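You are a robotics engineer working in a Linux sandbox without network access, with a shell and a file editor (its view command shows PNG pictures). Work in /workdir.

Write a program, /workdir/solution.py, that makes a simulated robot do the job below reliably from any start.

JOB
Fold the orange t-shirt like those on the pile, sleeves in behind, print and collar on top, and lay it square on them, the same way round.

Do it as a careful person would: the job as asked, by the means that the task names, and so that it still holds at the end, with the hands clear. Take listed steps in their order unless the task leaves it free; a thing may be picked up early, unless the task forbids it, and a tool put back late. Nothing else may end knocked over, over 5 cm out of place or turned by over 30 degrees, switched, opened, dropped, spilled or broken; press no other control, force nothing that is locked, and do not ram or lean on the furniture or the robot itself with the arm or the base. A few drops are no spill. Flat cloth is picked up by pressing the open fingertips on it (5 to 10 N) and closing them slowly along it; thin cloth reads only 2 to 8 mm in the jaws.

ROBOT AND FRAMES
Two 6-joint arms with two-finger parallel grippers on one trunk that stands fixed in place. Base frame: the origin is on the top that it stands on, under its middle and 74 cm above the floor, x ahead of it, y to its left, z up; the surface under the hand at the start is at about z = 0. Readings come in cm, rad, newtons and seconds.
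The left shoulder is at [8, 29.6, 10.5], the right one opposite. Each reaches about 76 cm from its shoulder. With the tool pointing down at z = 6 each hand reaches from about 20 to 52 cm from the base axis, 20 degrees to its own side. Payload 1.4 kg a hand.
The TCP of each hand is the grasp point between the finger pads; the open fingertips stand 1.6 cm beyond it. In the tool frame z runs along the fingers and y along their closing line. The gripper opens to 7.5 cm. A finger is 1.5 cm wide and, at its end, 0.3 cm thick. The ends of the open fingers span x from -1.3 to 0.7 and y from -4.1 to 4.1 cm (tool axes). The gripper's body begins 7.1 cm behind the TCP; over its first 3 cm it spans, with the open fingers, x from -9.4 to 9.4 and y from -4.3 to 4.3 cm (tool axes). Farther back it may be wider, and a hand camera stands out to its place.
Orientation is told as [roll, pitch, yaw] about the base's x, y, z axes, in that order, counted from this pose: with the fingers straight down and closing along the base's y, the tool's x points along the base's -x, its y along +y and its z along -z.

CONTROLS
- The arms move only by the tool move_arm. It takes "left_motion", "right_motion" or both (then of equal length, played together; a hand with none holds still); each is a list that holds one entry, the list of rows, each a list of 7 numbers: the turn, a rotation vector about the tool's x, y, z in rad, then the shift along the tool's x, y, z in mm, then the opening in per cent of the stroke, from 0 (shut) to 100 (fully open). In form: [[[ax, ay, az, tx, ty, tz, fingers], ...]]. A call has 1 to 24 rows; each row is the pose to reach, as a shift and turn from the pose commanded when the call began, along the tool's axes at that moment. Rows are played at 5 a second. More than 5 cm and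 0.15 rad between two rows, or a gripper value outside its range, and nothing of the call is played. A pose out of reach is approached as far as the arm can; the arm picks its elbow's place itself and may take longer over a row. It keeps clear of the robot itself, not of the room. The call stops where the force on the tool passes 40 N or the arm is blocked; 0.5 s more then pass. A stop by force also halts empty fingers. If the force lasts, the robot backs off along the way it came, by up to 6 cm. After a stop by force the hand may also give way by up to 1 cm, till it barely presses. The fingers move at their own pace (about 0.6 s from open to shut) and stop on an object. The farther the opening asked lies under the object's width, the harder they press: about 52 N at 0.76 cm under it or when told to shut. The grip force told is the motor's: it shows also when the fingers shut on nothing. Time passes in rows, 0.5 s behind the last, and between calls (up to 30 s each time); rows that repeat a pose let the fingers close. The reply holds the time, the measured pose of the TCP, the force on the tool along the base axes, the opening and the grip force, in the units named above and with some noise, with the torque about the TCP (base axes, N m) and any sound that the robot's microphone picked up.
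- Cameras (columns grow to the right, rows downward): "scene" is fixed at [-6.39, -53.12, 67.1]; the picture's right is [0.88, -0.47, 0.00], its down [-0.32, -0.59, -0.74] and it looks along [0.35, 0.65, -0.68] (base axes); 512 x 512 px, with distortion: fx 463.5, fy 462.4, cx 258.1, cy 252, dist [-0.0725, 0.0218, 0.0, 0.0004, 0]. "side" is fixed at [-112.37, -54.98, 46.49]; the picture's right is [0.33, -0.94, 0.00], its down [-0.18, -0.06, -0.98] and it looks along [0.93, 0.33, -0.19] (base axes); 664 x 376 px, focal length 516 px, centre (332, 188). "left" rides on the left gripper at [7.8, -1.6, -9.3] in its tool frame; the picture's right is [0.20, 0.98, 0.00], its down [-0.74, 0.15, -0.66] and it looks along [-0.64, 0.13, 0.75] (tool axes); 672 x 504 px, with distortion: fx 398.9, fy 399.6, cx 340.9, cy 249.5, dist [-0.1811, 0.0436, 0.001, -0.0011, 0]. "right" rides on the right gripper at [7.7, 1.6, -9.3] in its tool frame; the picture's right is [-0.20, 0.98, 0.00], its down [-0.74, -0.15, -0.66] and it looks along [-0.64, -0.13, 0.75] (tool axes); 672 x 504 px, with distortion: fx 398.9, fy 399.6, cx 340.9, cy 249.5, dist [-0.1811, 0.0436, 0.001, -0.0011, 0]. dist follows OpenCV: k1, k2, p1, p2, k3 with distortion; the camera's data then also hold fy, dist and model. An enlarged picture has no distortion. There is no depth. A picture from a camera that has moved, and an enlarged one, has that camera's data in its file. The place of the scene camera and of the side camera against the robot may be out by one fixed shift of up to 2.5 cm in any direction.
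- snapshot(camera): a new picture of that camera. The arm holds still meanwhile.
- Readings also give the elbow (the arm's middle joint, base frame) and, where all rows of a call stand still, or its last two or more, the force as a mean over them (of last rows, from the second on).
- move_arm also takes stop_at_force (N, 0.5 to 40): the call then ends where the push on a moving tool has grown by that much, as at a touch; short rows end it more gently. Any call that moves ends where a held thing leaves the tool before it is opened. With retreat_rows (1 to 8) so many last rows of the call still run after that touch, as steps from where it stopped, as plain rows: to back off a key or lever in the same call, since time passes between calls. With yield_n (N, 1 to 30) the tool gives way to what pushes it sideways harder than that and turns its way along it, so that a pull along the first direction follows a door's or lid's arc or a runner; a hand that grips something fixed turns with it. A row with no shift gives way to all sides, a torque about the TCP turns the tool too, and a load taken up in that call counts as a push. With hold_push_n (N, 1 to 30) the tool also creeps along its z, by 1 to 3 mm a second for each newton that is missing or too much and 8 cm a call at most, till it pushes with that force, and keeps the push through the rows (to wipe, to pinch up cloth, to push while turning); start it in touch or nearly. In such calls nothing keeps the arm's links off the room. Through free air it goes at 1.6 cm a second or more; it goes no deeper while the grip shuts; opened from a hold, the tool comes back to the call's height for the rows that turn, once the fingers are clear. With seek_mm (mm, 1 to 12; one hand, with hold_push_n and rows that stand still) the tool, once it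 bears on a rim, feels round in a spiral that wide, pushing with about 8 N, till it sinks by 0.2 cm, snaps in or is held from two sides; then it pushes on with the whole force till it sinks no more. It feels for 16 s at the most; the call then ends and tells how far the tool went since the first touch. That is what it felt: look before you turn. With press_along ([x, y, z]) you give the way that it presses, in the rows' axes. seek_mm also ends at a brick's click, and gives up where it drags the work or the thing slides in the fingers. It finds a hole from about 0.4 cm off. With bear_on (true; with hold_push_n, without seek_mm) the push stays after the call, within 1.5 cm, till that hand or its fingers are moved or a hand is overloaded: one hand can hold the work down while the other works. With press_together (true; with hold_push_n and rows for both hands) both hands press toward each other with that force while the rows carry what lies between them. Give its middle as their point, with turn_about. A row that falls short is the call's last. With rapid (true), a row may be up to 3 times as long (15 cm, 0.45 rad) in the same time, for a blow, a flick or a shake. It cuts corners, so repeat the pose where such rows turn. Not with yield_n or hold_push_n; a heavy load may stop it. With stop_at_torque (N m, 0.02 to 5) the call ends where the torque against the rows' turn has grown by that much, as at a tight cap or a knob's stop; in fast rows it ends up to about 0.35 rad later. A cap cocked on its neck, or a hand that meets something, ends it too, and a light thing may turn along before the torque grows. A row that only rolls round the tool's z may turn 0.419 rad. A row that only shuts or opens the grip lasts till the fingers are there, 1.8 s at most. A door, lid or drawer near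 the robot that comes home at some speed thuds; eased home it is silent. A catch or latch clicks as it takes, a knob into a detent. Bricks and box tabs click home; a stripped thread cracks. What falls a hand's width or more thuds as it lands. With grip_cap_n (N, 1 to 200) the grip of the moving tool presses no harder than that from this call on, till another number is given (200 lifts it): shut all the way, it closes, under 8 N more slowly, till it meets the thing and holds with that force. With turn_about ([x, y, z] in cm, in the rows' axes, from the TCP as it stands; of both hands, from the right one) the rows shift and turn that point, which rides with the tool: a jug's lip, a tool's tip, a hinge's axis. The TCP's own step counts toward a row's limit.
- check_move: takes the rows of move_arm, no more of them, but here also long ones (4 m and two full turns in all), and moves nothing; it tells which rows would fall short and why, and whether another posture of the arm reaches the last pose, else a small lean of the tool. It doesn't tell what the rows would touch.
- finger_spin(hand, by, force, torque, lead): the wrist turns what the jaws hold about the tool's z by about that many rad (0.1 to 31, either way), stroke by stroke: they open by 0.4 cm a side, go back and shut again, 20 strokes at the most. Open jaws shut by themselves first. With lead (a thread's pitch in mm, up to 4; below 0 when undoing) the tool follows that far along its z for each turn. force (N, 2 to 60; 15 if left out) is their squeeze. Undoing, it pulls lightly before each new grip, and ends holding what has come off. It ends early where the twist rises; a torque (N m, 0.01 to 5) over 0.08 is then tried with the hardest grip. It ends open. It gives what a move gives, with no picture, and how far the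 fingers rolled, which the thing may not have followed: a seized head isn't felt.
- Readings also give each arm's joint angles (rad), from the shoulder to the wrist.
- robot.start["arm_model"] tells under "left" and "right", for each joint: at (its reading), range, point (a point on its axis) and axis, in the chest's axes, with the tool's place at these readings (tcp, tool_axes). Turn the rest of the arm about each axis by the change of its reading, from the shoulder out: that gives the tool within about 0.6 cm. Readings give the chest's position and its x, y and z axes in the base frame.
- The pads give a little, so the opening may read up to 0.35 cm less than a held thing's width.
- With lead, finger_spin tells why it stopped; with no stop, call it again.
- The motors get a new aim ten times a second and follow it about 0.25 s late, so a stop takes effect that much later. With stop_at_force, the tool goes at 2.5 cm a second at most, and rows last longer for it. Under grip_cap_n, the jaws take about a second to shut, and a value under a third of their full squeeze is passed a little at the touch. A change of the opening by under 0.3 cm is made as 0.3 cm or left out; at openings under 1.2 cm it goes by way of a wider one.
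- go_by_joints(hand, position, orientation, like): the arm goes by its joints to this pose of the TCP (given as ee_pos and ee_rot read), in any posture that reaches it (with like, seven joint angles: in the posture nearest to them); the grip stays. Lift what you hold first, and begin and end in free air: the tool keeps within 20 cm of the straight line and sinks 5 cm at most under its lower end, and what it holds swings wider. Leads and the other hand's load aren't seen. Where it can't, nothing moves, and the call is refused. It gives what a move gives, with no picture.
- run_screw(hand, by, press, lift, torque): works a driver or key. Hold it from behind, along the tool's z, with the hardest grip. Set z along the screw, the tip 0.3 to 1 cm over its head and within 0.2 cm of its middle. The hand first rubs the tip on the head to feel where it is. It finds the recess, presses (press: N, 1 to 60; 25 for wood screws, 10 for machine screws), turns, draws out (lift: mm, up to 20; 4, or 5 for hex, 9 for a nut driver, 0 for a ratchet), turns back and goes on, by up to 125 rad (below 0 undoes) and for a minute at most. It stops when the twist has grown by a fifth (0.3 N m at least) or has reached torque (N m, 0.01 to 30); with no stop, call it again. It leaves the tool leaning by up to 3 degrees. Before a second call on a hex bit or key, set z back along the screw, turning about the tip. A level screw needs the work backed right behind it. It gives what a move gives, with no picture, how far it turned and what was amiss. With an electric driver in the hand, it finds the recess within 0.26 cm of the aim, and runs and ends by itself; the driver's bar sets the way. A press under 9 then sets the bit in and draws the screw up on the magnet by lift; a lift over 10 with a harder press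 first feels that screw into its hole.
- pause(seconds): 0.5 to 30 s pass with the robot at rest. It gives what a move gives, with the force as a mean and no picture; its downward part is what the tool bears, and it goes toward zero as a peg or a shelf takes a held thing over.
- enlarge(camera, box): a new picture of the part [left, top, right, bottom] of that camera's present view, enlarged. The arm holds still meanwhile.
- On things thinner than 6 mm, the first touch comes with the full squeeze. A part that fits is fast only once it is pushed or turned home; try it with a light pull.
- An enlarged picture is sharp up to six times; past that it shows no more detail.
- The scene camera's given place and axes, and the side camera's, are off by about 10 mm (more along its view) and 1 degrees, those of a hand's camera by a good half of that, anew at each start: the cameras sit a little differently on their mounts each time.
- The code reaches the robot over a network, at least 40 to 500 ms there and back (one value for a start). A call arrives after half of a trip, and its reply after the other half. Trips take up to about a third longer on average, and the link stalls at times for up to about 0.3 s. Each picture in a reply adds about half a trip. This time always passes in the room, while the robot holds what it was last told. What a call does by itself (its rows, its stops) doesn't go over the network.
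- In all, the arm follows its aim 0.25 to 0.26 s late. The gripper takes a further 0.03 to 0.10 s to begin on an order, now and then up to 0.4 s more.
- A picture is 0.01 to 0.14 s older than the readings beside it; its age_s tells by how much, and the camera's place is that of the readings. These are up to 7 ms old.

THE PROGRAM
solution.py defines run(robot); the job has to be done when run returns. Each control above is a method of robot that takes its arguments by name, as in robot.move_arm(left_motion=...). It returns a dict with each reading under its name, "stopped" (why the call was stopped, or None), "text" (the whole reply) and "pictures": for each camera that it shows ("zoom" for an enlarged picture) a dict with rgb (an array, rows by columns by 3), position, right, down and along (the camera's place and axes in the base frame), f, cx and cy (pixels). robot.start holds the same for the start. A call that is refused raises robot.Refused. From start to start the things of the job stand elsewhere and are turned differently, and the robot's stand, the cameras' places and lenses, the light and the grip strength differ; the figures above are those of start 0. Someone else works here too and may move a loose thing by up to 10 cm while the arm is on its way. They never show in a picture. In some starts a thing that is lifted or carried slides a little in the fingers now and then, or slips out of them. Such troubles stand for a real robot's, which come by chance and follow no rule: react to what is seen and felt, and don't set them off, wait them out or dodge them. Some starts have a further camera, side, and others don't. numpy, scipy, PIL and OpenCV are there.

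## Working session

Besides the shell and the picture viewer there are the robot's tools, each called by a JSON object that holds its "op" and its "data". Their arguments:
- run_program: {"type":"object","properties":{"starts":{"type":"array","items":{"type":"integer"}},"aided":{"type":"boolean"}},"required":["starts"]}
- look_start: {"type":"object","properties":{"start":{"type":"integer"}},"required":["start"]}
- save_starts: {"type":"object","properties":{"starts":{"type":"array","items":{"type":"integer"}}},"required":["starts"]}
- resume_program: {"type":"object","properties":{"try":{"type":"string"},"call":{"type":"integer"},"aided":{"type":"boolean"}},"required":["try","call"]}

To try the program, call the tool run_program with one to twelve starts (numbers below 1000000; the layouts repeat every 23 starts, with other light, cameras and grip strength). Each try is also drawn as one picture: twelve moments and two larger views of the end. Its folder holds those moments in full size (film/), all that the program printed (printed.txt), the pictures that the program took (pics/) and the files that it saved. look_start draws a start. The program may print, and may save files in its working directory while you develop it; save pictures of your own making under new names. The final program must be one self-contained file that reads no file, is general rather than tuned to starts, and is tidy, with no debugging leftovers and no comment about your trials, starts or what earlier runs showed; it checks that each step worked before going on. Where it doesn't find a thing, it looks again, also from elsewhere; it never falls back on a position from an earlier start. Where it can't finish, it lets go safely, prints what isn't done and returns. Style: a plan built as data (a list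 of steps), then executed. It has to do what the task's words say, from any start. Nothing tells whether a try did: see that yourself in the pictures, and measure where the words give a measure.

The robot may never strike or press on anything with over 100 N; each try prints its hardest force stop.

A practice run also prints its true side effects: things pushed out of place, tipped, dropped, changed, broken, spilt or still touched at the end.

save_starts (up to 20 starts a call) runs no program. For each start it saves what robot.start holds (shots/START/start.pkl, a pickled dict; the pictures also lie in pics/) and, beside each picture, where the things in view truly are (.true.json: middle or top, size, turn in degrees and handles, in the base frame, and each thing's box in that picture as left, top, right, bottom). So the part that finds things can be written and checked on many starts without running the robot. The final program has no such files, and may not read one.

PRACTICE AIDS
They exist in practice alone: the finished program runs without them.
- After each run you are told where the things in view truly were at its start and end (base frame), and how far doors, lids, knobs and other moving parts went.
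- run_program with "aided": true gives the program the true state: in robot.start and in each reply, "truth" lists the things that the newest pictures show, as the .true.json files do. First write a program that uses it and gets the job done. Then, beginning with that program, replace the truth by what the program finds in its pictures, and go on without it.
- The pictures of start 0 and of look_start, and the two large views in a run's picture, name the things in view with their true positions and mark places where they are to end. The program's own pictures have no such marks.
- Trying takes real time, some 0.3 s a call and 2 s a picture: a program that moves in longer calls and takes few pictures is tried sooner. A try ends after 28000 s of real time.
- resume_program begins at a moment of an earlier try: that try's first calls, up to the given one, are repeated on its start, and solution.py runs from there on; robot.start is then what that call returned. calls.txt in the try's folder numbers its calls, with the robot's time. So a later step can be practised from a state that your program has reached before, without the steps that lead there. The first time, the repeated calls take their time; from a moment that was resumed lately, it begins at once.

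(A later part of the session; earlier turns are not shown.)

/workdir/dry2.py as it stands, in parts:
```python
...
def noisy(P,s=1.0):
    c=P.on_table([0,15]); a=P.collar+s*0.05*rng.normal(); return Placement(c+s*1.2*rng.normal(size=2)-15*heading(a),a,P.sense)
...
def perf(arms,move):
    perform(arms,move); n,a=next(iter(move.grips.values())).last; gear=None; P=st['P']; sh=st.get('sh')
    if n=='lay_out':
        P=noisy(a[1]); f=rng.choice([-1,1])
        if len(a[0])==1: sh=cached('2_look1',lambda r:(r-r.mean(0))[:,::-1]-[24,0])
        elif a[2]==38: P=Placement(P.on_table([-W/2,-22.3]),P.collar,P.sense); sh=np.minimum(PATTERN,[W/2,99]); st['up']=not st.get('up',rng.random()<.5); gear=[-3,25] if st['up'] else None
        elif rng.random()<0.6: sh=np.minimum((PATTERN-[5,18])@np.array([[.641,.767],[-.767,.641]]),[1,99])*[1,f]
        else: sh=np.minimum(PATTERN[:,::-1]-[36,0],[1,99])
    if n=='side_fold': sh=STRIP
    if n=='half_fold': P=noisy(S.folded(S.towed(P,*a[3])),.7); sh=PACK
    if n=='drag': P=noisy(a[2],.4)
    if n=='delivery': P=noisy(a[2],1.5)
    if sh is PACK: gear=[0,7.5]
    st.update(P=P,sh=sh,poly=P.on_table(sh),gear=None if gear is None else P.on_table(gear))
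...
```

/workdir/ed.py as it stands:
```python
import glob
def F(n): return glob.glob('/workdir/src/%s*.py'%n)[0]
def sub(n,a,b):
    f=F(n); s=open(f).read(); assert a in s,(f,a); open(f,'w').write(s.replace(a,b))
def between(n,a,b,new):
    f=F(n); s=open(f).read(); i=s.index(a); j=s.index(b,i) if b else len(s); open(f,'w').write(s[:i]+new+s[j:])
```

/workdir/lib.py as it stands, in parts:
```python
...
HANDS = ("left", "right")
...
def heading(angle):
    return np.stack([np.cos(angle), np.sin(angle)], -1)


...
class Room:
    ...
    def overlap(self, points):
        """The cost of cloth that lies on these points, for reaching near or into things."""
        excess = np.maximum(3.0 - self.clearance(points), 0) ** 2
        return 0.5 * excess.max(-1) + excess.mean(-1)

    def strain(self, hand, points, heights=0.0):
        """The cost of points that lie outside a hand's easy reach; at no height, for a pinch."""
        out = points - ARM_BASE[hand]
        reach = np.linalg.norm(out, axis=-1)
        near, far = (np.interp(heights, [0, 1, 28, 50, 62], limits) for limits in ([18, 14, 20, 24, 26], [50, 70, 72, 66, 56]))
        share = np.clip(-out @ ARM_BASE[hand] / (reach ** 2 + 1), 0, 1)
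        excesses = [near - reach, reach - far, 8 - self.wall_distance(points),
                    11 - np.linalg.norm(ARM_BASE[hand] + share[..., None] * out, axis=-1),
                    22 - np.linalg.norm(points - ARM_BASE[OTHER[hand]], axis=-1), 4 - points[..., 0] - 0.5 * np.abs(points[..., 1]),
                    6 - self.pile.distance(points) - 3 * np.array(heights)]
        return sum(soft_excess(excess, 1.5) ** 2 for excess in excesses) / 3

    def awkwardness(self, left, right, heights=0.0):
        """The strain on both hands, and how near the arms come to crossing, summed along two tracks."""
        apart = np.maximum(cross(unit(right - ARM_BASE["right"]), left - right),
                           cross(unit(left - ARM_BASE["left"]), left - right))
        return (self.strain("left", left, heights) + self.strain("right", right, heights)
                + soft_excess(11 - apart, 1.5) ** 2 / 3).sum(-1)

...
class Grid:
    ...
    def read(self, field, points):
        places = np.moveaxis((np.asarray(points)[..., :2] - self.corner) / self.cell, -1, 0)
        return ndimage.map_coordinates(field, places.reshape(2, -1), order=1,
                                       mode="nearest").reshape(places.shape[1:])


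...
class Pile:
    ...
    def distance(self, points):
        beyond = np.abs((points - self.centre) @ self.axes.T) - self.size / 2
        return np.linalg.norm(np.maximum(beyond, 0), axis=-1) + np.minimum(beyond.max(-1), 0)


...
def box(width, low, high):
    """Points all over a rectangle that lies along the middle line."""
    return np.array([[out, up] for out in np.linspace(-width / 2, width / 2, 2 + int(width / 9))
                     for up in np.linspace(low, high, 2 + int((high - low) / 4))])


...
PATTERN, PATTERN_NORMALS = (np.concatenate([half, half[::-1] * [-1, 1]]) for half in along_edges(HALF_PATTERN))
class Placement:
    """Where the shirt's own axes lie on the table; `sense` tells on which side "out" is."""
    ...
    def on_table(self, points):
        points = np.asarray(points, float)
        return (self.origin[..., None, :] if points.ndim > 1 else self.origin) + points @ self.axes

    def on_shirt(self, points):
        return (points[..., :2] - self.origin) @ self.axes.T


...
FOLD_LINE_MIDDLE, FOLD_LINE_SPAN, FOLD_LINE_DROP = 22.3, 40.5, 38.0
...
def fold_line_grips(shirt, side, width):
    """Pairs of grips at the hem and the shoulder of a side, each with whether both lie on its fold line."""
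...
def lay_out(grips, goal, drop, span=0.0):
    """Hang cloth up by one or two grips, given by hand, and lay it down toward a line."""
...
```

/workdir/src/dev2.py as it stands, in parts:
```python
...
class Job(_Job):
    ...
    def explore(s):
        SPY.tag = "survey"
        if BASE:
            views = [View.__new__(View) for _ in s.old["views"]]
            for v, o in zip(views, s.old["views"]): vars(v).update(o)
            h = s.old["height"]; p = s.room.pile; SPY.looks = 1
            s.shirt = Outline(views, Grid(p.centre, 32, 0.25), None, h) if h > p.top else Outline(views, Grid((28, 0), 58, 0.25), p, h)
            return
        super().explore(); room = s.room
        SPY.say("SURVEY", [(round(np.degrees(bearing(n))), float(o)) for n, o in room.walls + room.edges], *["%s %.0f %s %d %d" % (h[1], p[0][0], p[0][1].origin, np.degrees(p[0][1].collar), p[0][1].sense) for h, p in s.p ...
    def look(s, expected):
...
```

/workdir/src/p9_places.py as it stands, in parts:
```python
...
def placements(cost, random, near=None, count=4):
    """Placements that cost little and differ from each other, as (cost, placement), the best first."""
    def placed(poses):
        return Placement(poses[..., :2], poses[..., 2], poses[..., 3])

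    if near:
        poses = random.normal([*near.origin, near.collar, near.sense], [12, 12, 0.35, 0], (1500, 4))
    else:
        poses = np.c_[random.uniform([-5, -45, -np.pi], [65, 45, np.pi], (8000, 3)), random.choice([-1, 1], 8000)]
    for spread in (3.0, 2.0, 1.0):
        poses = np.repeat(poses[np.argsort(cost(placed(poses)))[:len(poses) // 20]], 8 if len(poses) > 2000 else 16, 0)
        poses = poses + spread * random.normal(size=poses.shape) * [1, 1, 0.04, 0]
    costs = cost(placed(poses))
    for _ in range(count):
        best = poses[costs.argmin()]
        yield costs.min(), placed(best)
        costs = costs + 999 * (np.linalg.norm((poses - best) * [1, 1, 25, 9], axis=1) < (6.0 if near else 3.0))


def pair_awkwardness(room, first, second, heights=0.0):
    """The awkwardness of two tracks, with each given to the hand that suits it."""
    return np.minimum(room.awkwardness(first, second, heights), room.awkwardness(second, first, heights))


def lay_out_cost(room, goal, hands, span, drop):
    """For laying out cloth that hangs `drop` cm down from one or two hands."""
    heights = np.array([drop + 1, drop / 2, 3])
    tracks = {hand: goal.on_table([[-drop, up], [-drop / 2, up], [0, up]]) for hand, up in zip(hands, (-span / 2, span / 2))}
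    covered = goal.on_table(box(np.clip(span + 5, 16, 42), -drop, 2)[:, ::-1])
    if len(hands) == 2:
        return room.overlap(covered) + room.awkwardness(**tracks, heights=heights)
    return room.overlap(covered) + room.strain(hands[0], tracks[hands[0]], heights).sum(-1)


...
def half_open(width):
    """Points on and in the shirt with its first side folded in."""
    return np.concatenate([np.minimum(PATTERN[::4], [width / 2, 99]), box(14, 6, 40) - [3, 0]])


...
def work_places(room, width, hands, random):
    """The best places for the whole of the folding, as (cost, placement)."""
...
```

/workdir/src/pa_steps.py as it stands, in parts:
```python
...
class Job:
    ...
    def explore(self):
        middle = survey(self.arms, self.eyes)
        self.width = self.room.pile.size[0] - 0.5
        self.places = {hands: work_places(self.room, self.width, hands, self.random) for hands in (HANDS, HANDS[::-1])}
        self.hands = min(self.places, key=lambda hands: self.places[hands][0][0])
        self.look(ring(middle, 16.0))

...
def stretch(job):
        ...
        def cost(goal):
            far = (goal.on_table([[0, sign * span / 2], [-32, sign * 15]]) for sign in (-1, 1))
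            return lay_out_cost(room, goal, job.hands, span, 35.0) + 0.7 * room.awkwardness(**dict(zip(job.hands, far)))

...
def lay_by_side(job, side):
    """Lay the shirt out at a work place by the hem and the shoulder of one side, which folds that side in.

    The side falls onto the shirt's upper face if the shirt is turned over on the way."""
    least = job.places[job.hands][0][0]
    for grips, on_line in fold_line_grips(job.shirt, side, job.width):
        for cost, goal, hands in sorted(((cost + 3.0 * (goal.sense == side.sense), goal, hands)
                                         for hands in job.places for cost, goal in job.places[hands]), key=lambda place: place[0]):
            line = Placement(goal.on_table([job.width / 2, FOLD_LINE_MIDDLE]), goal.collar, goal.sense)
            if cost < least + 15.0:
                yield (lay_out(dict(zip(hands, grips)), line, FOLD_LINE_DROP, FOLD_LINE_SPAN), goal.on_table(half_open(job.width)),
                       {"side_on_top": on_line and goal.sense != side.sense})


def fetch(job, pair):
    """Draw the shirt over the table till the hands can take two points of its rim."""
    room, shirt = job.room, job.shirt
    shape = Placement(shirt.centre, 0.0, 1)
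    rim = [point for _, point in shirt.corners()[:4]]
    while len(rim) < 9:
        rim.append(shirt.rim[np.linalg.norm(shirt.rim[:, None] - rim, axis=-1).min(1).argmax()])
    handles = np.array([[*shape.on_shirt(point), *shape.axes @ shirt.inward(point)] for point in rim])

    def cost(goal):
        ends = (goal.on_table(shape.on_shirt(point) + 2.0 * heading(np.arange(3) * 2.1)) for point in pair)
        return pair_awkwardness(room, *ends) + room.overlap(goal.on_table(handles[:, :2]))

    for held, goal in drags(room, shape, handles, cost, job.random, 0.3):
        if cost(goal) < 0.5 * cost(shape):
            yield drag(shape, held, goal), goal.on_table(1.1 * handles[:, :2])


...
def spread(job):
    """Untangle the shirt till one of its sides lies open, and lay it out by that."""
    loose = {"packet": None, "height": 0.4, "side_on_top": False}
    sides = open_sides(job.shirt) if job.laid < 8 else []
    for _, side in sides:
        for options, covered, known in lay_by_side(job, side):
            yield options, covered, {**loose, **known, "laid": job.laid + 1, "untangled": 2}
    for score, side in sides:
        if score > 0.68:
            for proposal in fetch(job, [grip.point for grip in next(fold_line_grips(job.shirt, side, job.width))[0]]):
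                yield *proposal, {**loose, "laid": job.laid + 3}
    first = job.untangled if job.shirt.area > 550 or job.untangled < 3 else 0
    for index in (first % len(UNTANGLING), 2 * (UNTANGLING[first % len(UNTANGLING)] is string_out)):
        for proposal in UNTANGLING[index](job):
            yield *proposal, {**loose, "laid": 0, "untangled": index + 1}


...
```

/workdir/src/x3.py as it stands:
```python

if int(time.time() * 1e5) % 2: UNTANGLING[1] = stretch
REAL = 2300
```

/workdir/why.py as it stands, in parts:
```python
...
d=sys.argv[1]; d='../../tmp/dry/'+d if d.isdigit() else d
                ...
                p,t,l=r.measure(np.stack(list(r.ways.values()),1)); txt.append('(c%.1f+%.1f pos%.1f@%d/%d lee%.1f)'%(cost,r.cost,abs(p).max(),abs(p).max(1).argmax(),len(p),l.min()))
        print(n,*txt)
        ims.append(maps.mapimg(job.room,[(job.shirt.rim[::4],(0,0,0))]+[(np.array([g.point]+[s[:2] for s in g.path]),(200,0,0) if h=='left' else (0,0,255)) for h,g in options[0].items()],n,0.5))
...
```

View /workdir/v/m.png

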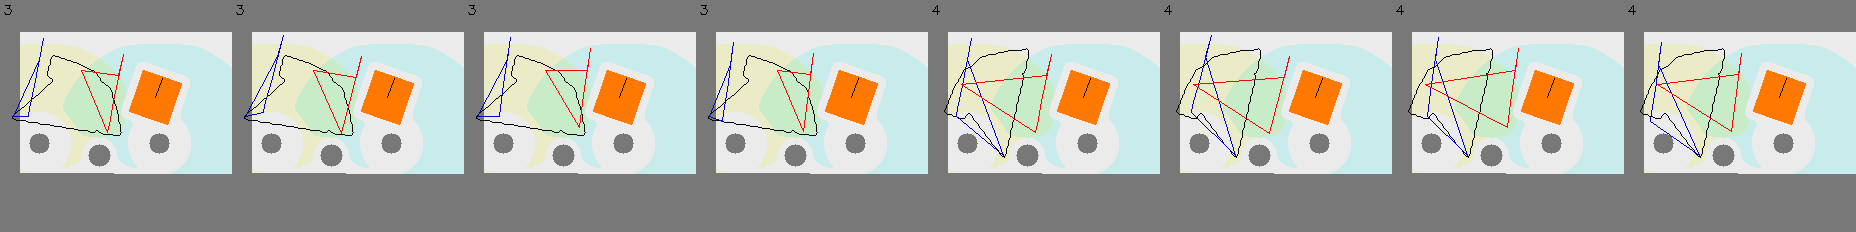

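```bash
cd /workdir && cat > /tmp/e.py <<'E'
import sys; sys.path.insert(0,'/workdir')
from ed import *
sub('p2','''                    6 - self.pile.distance(points) - 3 * np.array(heights)]
''','''                    6 - self.pile.distance(points) - 3 * np.array(heights)]
        excesses += [3 - offset + points @ normal - 3 * np.array(heights) for normal, offset in self.edges]
''')
sub('pa','''        self.places = {hands: work_places(self.room, self.width, hands, self.random) for hands in (HANDS, HANDS[::-1])}
        self.hands = min(self.places, key=lambda hands: self.places[hands][0][0])
''','''        places = sorted(((*place, hands) for hands in (HANDS, HANDS[::-1])
                         for place in work_places(self.room, self.width, hands, self.random)), key=lambda place: place[0])
        self.places, self.hands = [place for place in places if place[0] < places[0][0] + 16.0], places[0][2]
''')
between('pa','    least = job.places','def fetch(','''    for grips, on_line in fold_line_grips(job.shirt, side, job.width):
        for _, goal, hands in sorted(job.places, key=lambda place: place[0] + 3.0 * (place[1].sense == side.sense)):
            line = Placement(goal.on_table([job.width / 2, FOLD_LINE_MIDDLE]), goal.collar, goal.sense)
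            yield (lay_out(dict(zip(hands, grips)), line, FOLD_LINE_DROP, FOLD_LINE_SPAN), goal.on_table(half_open(job.width)),
                   {"side_on_top": on_line and goal.sense != side.sense})


''')
sub('pa','''        ends = (goal.on_table(shape.on_shirt(point) + 2.0 * heading(np.arange(3) * 2.1)) for point in pair)
        return pair_awkwardness(room, *ends) + room.overlap(goal.on_table(handles[:, :2]))
''','''        ends = [goal.on_table(shape.on_shirt(point) + 2.0 * heading(np.arange(3) * 2.1)) for point in pair]
        return (np.min([room.awkwardness(**dict(zip(hands, ends))) for hands in {place[2] for place in job.places}], 0)
                + room.overlap(goal.on_table(handles[:, :2])))
''')
sub('pa','"""Draw the shirt over the table till the hands can take two points of its rim."""','"""Draw the shirt over the table till the hands can take it at a point of its hem and one of its shoulder."""')
sub('pa','"laid": job.laid + 3','"laid": job.laid + 4')
sub('p9','(6.0 if near else 3.0)','(6.0 if near else 4.0)')
s=open('src/dev2.py').read()
i=s.index('*["%s %.0f %s %d %d" % (h[1]'); j=s.index('\n',i)
s=s[:i]+'*["%s %.0f %s %d %d" % (h[1], c, p.origin, np.degrees(p.collar), p.sense) for c, p, h in {q[2]: q for q in s.places[::-1]}.values()])'+s[j:]
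open('src/dev2.py','w').write(s)
s=open('dry2.py').read()
s=s.replace("sh=np.minimum((PATTERN-[5,18])@np.array([[.641,.767],[-.767,.641]]),[1,99])*[1,f]","sh=(PATTERN-[5,18])@np.array([[.641,.767],[-.767,.641]])*[1,f]; sh=sh[sh[:,0]<1]")
open('dry2.py','w').write(s)
E
python3 /tmp/e.py; ./build.sh src/dev2.py src/x3.py; export OMP_NUM_THREADS=1; (for k in 10 13; do python3 dry2.py $k 1; done & for k in 22 21; do python3 dry2.py $k 1; done; wait) 2>&1 | cut -c1-900
```

```text
L22 string_out:0 stretch:0 drag:7 drag:7 string_out:2 stretch:0 lay_by_side:0 lay_by_side:0 side_fold:0 half_fold:0 drag:2 delivery:0 !! The shirt is folded and lies square on the pile. 40
L10 string_out:0 stretch:0 drag:8 drag:8 stretch:2 lay_by_side:4 lay_by_side:4 lay_by_side:4 side_fold:0 drag:1 half_fold:0 drag:3 delivery:0 drag:0 !! The shirt is folded and lies square on the pile. 48
L13 string_out:0 string_out:0 stretch:0 drag:7 lay_by_side:4 lay_by_side:0 lay_by_side:0 side_fold:0 drag:5 half_fold:0 delivery:0 drag:0 !! The shirt is folded and lies square on the pile. 39
L21 string_out:0 string_out:0 stretch:0 drag:8 drag:8 stretch:0 lay_by_side:0 lay_by_side:0 side_fold:0 half_fold:0 drag:13 drag:13 drag:13 drag:13 drag:13 drag:13 stretch:0 !! Stopped, as too many moves did not work. Not done: spread the shirt on its face and fold one side in; fold its other side in; fold its collar over onto its hem; lay it on the pile; set it square on the pile. 107
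```

```bash
cd /workdir && export OMP_NUM_THREADS=1; sed -i 's/^        print(n,\*txt)/        if txt==globals().get("prev"): continue\n        prev=txt; print(n,*txt)/' why.py; for a in "22 2,3,4" "10 2,3,4" "21 3,4,5"; do python3 why.py $a 0 9; cp v/m.png v/w${a%% *}.png; done; rm v/m.png; python3 -c "
import cv2,numpy as np
cv2.imwrite('v/m.png',np.vstack([cv2.imread('v/w%d.png'%k) for k in (22,10,21)]))"
```

```text
2 r[ 26.4 -34.3][0, 0] l[37.8  5.2][45, 60]
2 l[ 26.4 -34.3][0, 0] r[37.8  5.2][40, 0]
2 l[ 1.7 13.1][3, 0] r[34.6 10.8][22, 24] (c1.9+0.4 pos0.1@2/4 lee0.9) (c2.0+0.4 pos0.1@2/4 lee0.9) r[ 1.7 13.1][0, 1] l[34.6 10.8][0, 60] (c1.8+0.9 pos0.7@3/4 lee-0.2)
2 l[ 1.7 13.1][3, 0] r[48.5 -5.9][28, 17] (c1.8+0.4 pos0.1@2/4 lee0.9) (c2.3+0.3 pos0.1@2/4 lee0.9) r[ 1.7 13.1][0, 1] l[48.5 -5.9][2, 5] (c2.6+0.8 pos0.6@3/4 lee-0.2) (c2.5+0.8 pos0.6@3/4 lee-0.2)
3 r[-7.5  3.2][0, 0] l[19.1 34.2][0, 2]
3 l[-7.5  3.2][0, 0] r[19.1 34.2][0, 0]
3 l[45.6  8.7][16, 12] r[19.2  5.8][60, 45] (c1.6+0.3 pos0.1@5/6 lee0.7) (c1.5+0.3 pos0.1@5/6 lee1.1) (c1.8+1.6 pos1.6@5/6 lee-0.7) r[45.6  8.7][14, 0] l[19.2  5.8][60, 48] (c1.1+0.2 pos0.1@5/6 lee1.2) (c0.9+0.2 pos0.0@5/6 lee1.2)
3 l[45.6  8.7][16, 12] r[19.2  5.8][60, 45] (c1.6+0.4 pos0.1@0/6 lee1.1) (c1.4+0.4 pos0.1@5/6 lee1.1) (c1.8+2.6 pos2.6@5/6 lee-1.3) r[45.6  8.7][14, 0] l[19.2  5.8][60, 48] (c1.1+0.2 pos0.0@5/6 lee1.5) (c1.0+0.2 pos0.0@5/6 lee1.4)
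4 r[6.9 6.7][9, 3] l[22.3 39.2][0, 0]
4 l[6.9 6.7][9, 0] (c1.0+0.3 pos1.1@13/28 lee1.2)
4 l[6.9 6.7][9, 0] (c1.0+0.3 pos1.0@13/28 lee1.2)
4 r[6.9 6.7][9, 3] (c1.1+0.6 pos1.2@12/27 lee1.7) (c1.1+0.3 pos0.7@12/27 lee1.6)
4 r[6.9 6.7][9, 3] (c1.1+0.6 pos1.3@12/27 lee1.7) (c1.1+0.3 pos0.8@12/27 lee1.6)
4 l[22.3 39.2][0, 0]
4 r[22.3 39.2][0, 0]
2 l[21.6 37.8][0, 0] r[40.6  1.5][51, 44]
2 r[21.6 37.8][0, 0] l[40.6  1.5][0, 46]
2 l[ 29.4 -11. ][49, 24] r[41.6  0.4][40, 0] r[ 29.4 -11. ][60, 0] l[41.6  0.4][47, 56] (c1.0+0.2 pos0.2@3/4 lee0.9) (c1.2+0.2 pos0.1@3/4 lee1.2)
3 l[2.1 5.1][0, 0] r[32.8 32.1][0, 0]
3 r[2.1 5.1][0, 0] l[32.8 32.1][25, 60]
3 l[47.6 24.2][18, 49] r[14.8  4.5][47, 34] (c1.0+0.0 pos0.0@3/4 lee2.1) (c1.5+0.0 pos0.0@2/4 lee2.2) (c0.1+0.0 pos0.0@2/4 lee1.7) (c0.6+0.0 pos0.0@2/4 lee1.7) r[47.6 24.2][0, 0] l[14.8  4.5][55, 21]
4 l[57.1 26.5][0, 0] r[7.1 8.2][27, 11]
4 l[50.  35.6][20, 34] r[7.1 8.2][27, 11] (c2.4+0.4 pos0.8@12/25 lee1.3) (c4.4+0.5 pos0.9@12/25 lee1.2) (c0.6+0.3 pos0.6@12/25 lee1.3) (c2.5+0.4 pos0.8@12/25 lee1.2)
4 l[50.  35.6][20, 34] r[7.1 8.2][27, 11] (c2.6+0.4 pos0.9@12/25 lee1.2) (c5.0+0.5 pos1.0@12/25 lee1.2) (c0.6+0.3 pos0.7@12/25 lee1.1) (c3.0+0.4 pos0.8@12/25 lee1.1)
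4 l[42.3 42.9][0, 0] r[7.1 8.2][27, 11]
4 l[7.1 8.2][32, 2] (c0.2+0.5 pos0.6@12/27 lee0.9) (c9.0+0.6 pos0.7@12/27 lee1.2)
4 l[7.1 8.2][32, 2] (c0.2+0.5 pos0.6@13/28 lee0.9) (c9.1+0.6 pos0.8@13/28 lee1.2)
4 r[7.1 8.2][27, 11] (c0.3+0.8 pos1.7@12/27 lee1.3) (c0.4+0.4 pos1.5@12/27 lee1.2)
3 l[20.7 46.6][9, 60] r[43.6 12.9][0, 0]
3 r[20.7 46.6][0, 0] l[43.6 12.9][2, 54]
3 l[12.1 -6.2][25, 0] r[33.6 -1.3][56, 0] (c1.5+0.1 pos0.1@2/4 lee1.1) r[12.1 -6.2][25, 34] l[33.6 -1.3][60, 59] (c1.7+0.2 pos0.1@3/4 lee1.0) (c1.4+0.1 pos0.1@3/4 lee1.1) (c0.4+0.1 pos0.0@3/4 lee1.4) (c0.5+0.1 pos0.0@3/4 lee1.4)
4 l[ 0.4 14.7][4, 12] r[35.3 35.9][0, 0]
4 r[ 0.4 14.7][0, 0] l[35.3 35.9][7, 60]
4 l[48.8 25.4][32, 60] r[39.7  6. ][23, 15] (c0.9+0.1 pos0.0@2/4 lee1.8) (c1.5+0.1 pos0.0@2/4 lee1.8) (c0.4+0.1 pos0.0@2/4 lee1.8) (c1.1+0.1 pos0.0@2/4 lee1.8) r[48.8 25.4][0, 0] l[39.7  6. ][54, 0]
5 l[62.1 30.5][4, 0] r[11.9 12.4][25, 30] (c1.5+0.4 pos0.7@11/24 lee1.1) (c2.9+0.5 pos0.8@11/24 lee1.1)
5 l[62.1 30.5][4, 0] r[11.9 12.4][25, 30] (c1.5+0.5 pos0.8@11/24 lee0.9) (c2.7+0.6 pos0.9@11/24 lee0.9)
5 l[47.3 46.9][28, 55] r[11.9 12.4][25, 30] (c1.5+0.3 pos0.9@11/24 lee1.0) (c2.1+0.5 pos0.9@11/24 lee0.8) (c0.3+0.3 pos0.6@11/24 lee1.0) (c0.9+0.4 pos0.7@11/24 lee0.8)
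5 l[47.3 46.9][28, 55] r[11.9 12.4][25, 30] (c1.4+0.4 pos1.0@11/24 lee1.1) (c1.9+0.5 pos1.1@11/24 lee1.0) (c0.3+0.4 pos0.6@11/24 lee1.1) (c0.9+0.5 pos0.8@11/24 lee1.1)
5 l[55.3 39.1][9, 24] r[11.9 12.4][25, 30] (c2.2+0.4 pos0.8@11/24 lee1.1) (c3.3+0.5 pos0.9@11/24 lee1.0) (c0.5+0.3 pos0.5@11/24 lee1.1) (c1.5+0.4 pos0.7@11/24 lee1.0)
5 l[55.3 39.1][9, 24] r[11.9 12.4][25, 30] (c2.1+0.4 pos0.9@11/24 lee1.0) (c3.0+0.5 pos1.0@11/24 lee0.9) (c0.5+0.3 pos0.6@11/24 lee1.0) (c1.4+0.4 pos0.7@11/24 lee0.9)
5 l[36.8 50.8][30, 60] r[11.9 12.4][25, 30] (c1.6+0.4 pos0.9@11/24 lee1.0) (c2.1+0.5 pos1.2@11/24 lee1.0) (c0.3+0.3 pos0.6@11/24 lee1.0) (c0.8+0.4 pos1.1@11/24 lee1.0)
5 l[36.8 50.8][30, 60] r[11.9 12.4][25, 30] (c1.5+0.4 pos1.0@11/24 lee1.1) (c1.8+0.5 pos1.0@11/24 lee1.1) (c0.3+0.3 pos0.6@11/24 lee1.1) (c0.7+0.4 pos0.7@11/24 lee1.1)
5 l[27.1 50.1][26, 60] r[11.9 12.4][25, 30] (c1.8+0.4 pos0.9@11/24 lee1.1) (c1.9+0.5 pos1.1@11/24 lee1.0) (c0.3+0.4 pos0.6@11/24 lee1.1) (c0.4+0.4 pos0.8@11/24 lee1.0)
```

View /workdir/v/m.png

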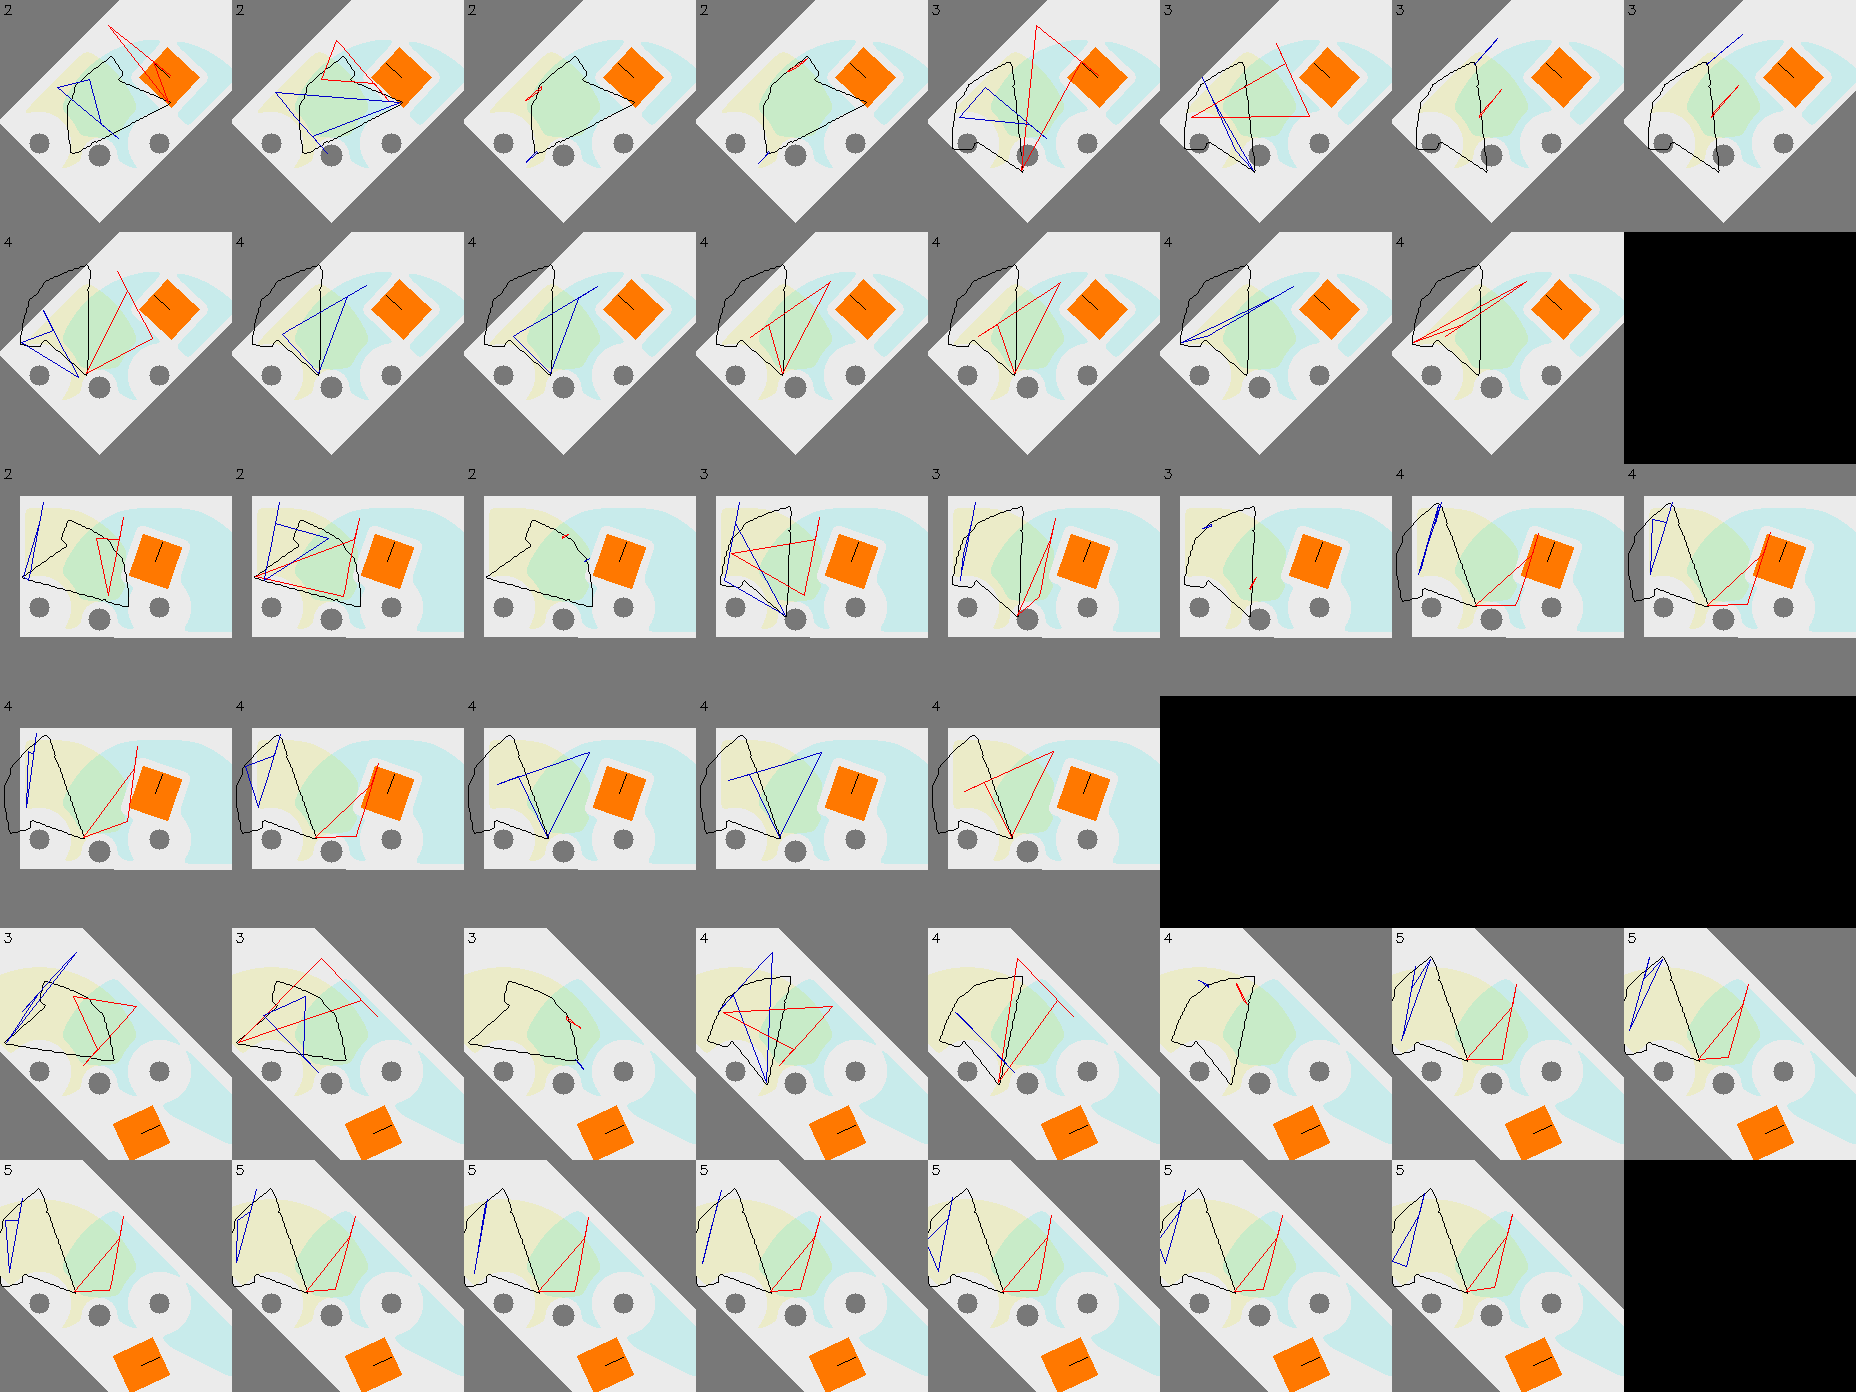

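```bash
cd /workdir && cat > /tmp/e.py <<'E'
import sys; sys.path.insert(0,'/workdir')
from ed import *
sub('p9','''    covered = goal.on_table(box(np.clip(span + 5, 16, 42), -drop, 2)[:, ::-1])
''','''    covered = goal.on_table(np.concatenate([box(np.clip(span, 16, 34), -drop, 0), box(span + 6, -4, 1)])[:, ::-1])
''')
sub('pa','[[0, sign * span / 2], [-32, sign * 15]]','[[-1, sign * span / 2], [-31, sign * 12]]')
s=open('dry2.py').read()
s=s.replace("    if n=='drag': P=noisy(a[2],.4)","    if n=='drag': sh=a[0].on_shirt(st['poly']) if a[0].collar==0 else sh; P=noisy(a[2],.4)")
open('dry2.py','w').write(s)
E
python3 /tmp/e.py; ./build.sh src/dev2.py src/x3.py; export OMP_NUM_THREADS=1; (python3 dry2.py 10 1 & python3 dry2.py 22 1; wait) 2>&1 | cut -c1-900; df -h /workdir | tail -1
```

```text
L10 string_out:0 string_out:0 stretch:0 lay_by_side:0 lay_by_side:0 lay_by_side:0 side_fold:0 half_fold:0 delivery:0 drag:0 !! The shirt is folded and lies square on the pile. 29
L22 string_out:0 string_out:0 stretch:0 drag:7 lay_by_side:0 lay_by_side:0 lay_by_side:0 drag:2 side_fold:0 half_fold:0 drag:2 delivery:0 !! The shirt is folded and lies square on the pile. 44
/dev/vda        252G  9.8G   72G  13% /
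```

{"op": "run_program", "data": {"starts": [69,70,72,73,74,75,78,79,82,85,91,278], "aided": true}}

```text
start 69: the program ran to its end; ended at 718 s after 348 calls; force stops 0; side effects: none; picture: runs/037_start69/film.png
truly, at the start (base frame, cm): orange t-shirt middle [16.4, -9.9, 2.6], its own corners (two of the hem, then the upper outer ends) [[12.0, -12.3, 0.2], [17.9, -10.2, 2.7], [4.0, -11.7, 0.2], [21.2, -17.2, 0.1]], the middle of its top edge [13.4, 2.3, 0.3], 20% lying open; folded orange t-shirt middle [40.2, -42.7, 3.1], turned -52.0 degrees; folded orange t-shirt middle [40.2, -43.0, 1.0], turned -54.0 degrees
truly, at the end (base frame, cm): orange t-shirt middle [29.6, 11.0, 2.3], its own corners (two of the hem, then the upper outer ends) [[34.2, 6.1, 0.1], [36.2, -6.4, 0.3], [26.0, 5.6, 0.2], [29.9, 15.1, 0.1]], the middle of its top edge [38.2, 7.6, 2.5], 23% lying open

start 70: the program ran to its end; ended at 623 s after 344 calls; force stops 0; side effects: none; picture: runs/037_start70/film.png
truly, at the start (base frame, cm): orange t-shirt middle [23.8, 13.0, 2.6], its own corners (two of the hem, then the upper outer ends) [[23.3, 18.0, 0.2], [23.0, 11.8, 2.7], [27.0, 25.2, 0.2], [15.2, 11.4, 0.1]], the middle of its top edge [36.3, 11.1, 0.3], 20% lying open
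truly, at the end (base frame, cm): orange t-shirt middle [24.4, 4.1, 0.6], its own corners (two of the hem, then the upper outer ends) [[33.6, -20.5, 2.2], [48.8, -7.8, 0.2], [35.9, 26.3, 0.9], [17.0, 14.3, 1.1]], the middle of its top edge [9.8, 19.6, 0.2], 74% lying open

start 72: the program ran to its end; ended at 624 s after 363 calls; force stops 0; side effects: camp tee is still touched; picture: runs/037_start72/film.png
truly, at the start (base frame, cm): orange t-shirt middle [18.9, -8.0, 2.6], its own corners (two of the hem, then the upper outer ends) [[14.0, -9.0, 0.2], [20.3, -8.7, 2.7], [6.4, -6.2, 0.2], [21.5, -16.4, 0.1]], the middle of its top edge [19.4, 4.6, 0.3], 20% lying open; folded orange t-shirt middle [42.2, -31.5, 3.1], turned -37.0 degrees; folded orange t-shirt middle [41.6, -30.8, 1.0], turned -39.0 degrees
truly, at the end (base frame, cm): orange t-shirt middle [13.2, -6.6, 1.5], its own corners (two of the hem, then the upper outer ends) [[22.9, -23.3, 1.1], [22.4, -20.5, 0.2], [19.5, 6.7, 0.2], [15.5, -5.5, 0.1]], the middle of its top edge [3.6, 8.1, 0.4], 36% lying open

start 73: the program ran to its end; ended at 565 s after 336 calls; force stops 0; side effects: none; picture: runs/037_start73/film.png
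truly, at the start (base frame, cm): orange t-shirt middle [12.8, 2.8, 2.6], its own corners (two of the hem, then the upper outer ends) [[8.1, 4.3, 0.2], [13.6, 1.5, 2.7], [2.9, 10.5, 0.2], [10.9, -5.8, 0.1]], the middle of its top edge [19.5, 13.5, 0.3], 20% lying open; folded orange t-shirt middle [27.2, -49.5, 3.1], turned -86.0 degrees; folded orange t-shirt middle [27.2, -49.0, 1.0], turned -89.0 degrees
truly, at the end (base frame, cm): orange t-shirt middle [22.7, -11.4, 0.8], its own corners (two of the hem, then the upper outer ends) [[33.0, -33.5, 1.0], [23.1, -31.8, 0.9], [23.6, 2.5, 1.4], [22.5, -6.0, 2.4]], the middle of its top edge [19.8, 9.6, 0.2], 54% lying open; folded orange t-shirt middle [27.2, -49.5, 3.1], turned -86.0 degrees; folded orange t-shirt middle [27.2, -49.0, 1.0], turned -89.0 degrees

start 74: the program ran to its end; ended at 651 s after 375 calls; force stops 0; side effects: none; picture: runs/037_start74/film.png
truly, at the start (base frame, cm): orange t-shirt middle [20.6, -12.6, 2.6], its own corners (two of the hem, then the upper outer ends) [[15.8, -13.8, 0.2], [22.0, -13.3, 2.7], [8.1, -11.1, 0.2], [23.3, -21.0, 0.1]], the middle of its top edge [20.9, -0.1, 0.3], 20% lying open; folded orange t-shirt middle [44.2, -28.5, 3.1], turned -63.0 degrees; folded orange t-shirt middle [43.9, -28.3, 1.0], turned -65.0 degrees
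truly, at the end (base frame, cm): orange t-shirt middle [14.2, -8.6, 1.4], its own corners (two of the hem, then the upper outer ends) [[1.8, 10.6, 0.2], [19.5, 14.5, 0.2], [14.6, -0.2, 1.0], [26.6, -16.1, 0.2]], the middle of its top edge [23.9, -23.1, 0.2], 36% lying open

start 75: the program ran to its end; ended at 615 s after 329 calls; force stops 0; side effects: none; picture: runs/037_start75/film.png
truly, at the start (base frame, cm): orange t-shirt middle [17.8, -8.1, 2.6], its own corners (two of the hem, then the upper outer ends) [[13.3, -10.3, 0.2], [19.3, -8.5, 2.7], [5.3, -9.5, 0.2], [22.4, -15.6, 0.1]], the middle of its top edge [15.1, 4.2, 0.3], 20% lying open; folded orange t-shirt middle [51.2, -37.1, 3.1], turned -17.0 degrees; folded orange t-shirt middle [50.8, -37.2, 1.0], turned -19.0 degrees
truly, at the end (base frame, cm): orange t-shirt middle [17.2, -12.1, 1.5], its own corners (two of the hem, then the upper outer ends) [[8.4, 8.7, 1.9], [26.8, 10.7, 0.2], [21.8, -3.6, 1.8], [25.9, -22.0, 0.3]], the middle of its top edge [23.0, -28.5, 0.2], 35% lying open

start 78: the program ran to its end; ended at 622 s after 379 calls; force stops 0; side effects: none; picture: runs/037_start78/film.png
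truly, at the start (base frame, cm): orange t-shirt middle [16.2, -4.9, 2.6], its own corners (two of the hem, then the upper outer ends) [[11.4, -6.4, 0.2], [17.6, -5.5, 2.7], [3.6, -4.3, 0.2], [19.5, -13.0, 0.1]], the middle of its top edge [15.5, 7.7, 0.3], 20% lying open; folded orange t-shirt middle [50.5, -45.1, 3.1], turned -28.0 degrees; folded orange t-shirt middle [49.7, -44.6, 1.0], turned -31.0 degrees
truly, at the end (base frame, cm): orange t-shirt middle [22.6, -3.4, 0.9], its own corners (two of the hem, then the upper outer ends) [[42.9, 12.5, 0.2], [26.4, 21.1, 1.3], [16.0, -15.2, 1.7], [29.1, -15.1, 0.1]], the middle of its top edge [7.5, -17.8, 0.2], 63% lying open

start 79: the program ran to its end; ended at 562 s after 383 calls; force stops 2, the hardest at 40 N; side effects: none; picture: runs/037_start79/film.png
truly, at the start (base frame, cm): orange t-shirt middle [21.9, 6.8, 2.6], its own corners (two of the hem, then the upper outer ends) [[17.9, 9.8, 0.2], [22.2, 5.3, 2.7], [15.2, 17.4, 0.2], [17.2, -0.6, 0.1]], the middle of its top edge [31.8, 14.5, 0.3], 20% lying open; folded orange t-shirt middle [29.3, -27.9, 3.1], turned -109.0 degrees; folded orange t-shirt middle [29.1, -27.5, 1.0], turned -111.0 degrees
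truly, at the end (base frame, cm): orange t-shirt middle [30.0, 14.5, 0.7], its own corners (two of the hem, then the upper outer ends) [[54.5, 31.8, 0.2], [41.3, 2.2, 0.1], [26.5, -0.3, 2.2], [21.5, 37.2, 1.4]], the middle of its top edge [17.5, 9.3, 1.3], 69% lying open

start 82: the program ran to its end; ended at 556 s after 357 calls; force stops 0; side effects: none; picture: runs/037_start82/film.png
truly, at the start (base frame, cm): orange t-shirt middle [23.3, 4.4, 2.6], its own corners (two of the hem, then the upper outer ends) [[19.3, 7.4, 0.2], [23.6, 2.9, 2.7], [16.4, 15.0, 0.2], [18.6, -3.1, 0.1]], the middle of its top edge [33.1, 12.2, 0.3], 20% lying open; folded orange t-shirt middle [28.7, -25.3, 3.1], turned -63.0 degrees; folded orange t-shirt middle [28.3, -25.1, 1.0], turned -66.0 degrees
truly, at the end (base frame, cm): orange t-shirt middle [42.7, 13.6, 1.5], its own corners (two of the hem, then the upper outer ends) [[41.7, 28.8, 0.2], [41.2, 15.9, 0.2], [47.7, -11.9, 1.2], [28.7, 26.5, 1.1]], the middle of its top edge [39.9, 13.0, 1.7], 38% lying open; folded orange t-shirt middle [28.7, -25.4, 3.1], turned -64.0 degrees; folded orange t-shirt middle [28.3, -25.1, 1.0], turned -66.0 degrees

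start 85: the program ran to its end; ended at 572 s after 374 calls; force stops 0; side effects: none; picture: runs/037_start85/film.png
truly, at the start (base frame, cm): orange t-shirt middle [18.2, -6.1, 2.6], its own corners (two of the hem, then the upper outer ends) [[13.3, -7.2, 0.2], [19.5, -6.8, 2.7], [5.7, -4.4, 0.2], [20.8, -14.5, 0.1]], the middle of its top edge [18.7, 6.4, 0.3], 20% lying open; folded orange t-shirt middle [42.3, -42.5, 3.1], turned -31.0 degrees; folded orange t-shirt middle [41.6, -41.9, 1.0], turned -34.0 degrees
truly, at the end (base frame, cm): orange t-shirt middle [23.0, -6.1, 0.6], its own corners (two of the hem, then the upper outer ends) [[3.1, 12.0, 0.5], [20.6, 18.8, 0.2], [44.6, -3.9, 0.2], [29.1, -15.4, 1.3]], the middle of its top edge [31.9, -26.0, 0.2], 67% lying open

start 91: the program ran to its end; ended at 613 s after 353 calls; force stops 0; side effects: none; picture: runs/037_start91/film.png
truly, at the start (base frame, cm): orange t-shirt middle [21.9, -9.3, 2.6], its own corners (two of the hem, then the upper outer ends) [[16.9, -9.0, 0.2], [23.0, -10.4, 2.7], [10.4, -4.2, 0.2], [22.0, -18.2, 0.1]], the middle of its top edge [25.8, 2.6, 0.3], 20% lying open; folded orange t-shirt middle [39.1, -35.3, 3.1], turned -43.0 degrees; folded orange t-shirt middle [38.6, -35.1, 1.0], turned -45.0 degrees
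truly, at the end (base frame, cm): orange t-shirt middle [41.7, 2.3, 0.7], its own corners (two of the hem, then the upper outer ends) [[67.0, -5.9, 2.3], [49.1, -22.9, 0.2], [23.0, -6.4, 0.1], [33.1, 7.8, 1.6]], the middle of its top edge [31.3, 14.6, 0.8], 71% lying open; folded orange t-shirt middle [39.9, -37.3, 3.1], turned -53.0 degrees; folded orange t-shirt middle [39.0, -35.8, 1.0], turned -48.0 degrees

start 278: the program ran to its end; ended at 570 s after 318 calls; force stops 0; side effects: none; picture: runs/037_start278/film.png
truly, at the start (base frame, cm): orange t-shirt middle [19.9, -1.0, 2.6], its own corners (two of the hem, then the upper outer ends) [[15.3, 0.6, 0.2], [20.7, -2.3, 2.7], [10.2, 7.0, 0.2], [17.8, -9.5, 0.1]], the middle of its top edge [27.0, 9.5, 0.3], 20% lying open; folded orange t-shirt middle [23.3, -51.9, 3.1], turned -107.0 degrees; folded orange t-shirt middle [23.2, -51.6, 1.0], turned -109.0 degrees
truly, at the end (base frame, cm): orange t-shirt middle [21.9, -3.6, 0.7], its own corners (two of the hem, then the upper outer ends) [[42.8, -16.6, 0.2], [24.2, -32.8, 0.8], [24.2, 1.8, 0.9], [24.2, 11.1, 1.1]], the middle of its top edge [6.8, 11.9, 0.2], 62% lying open
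```

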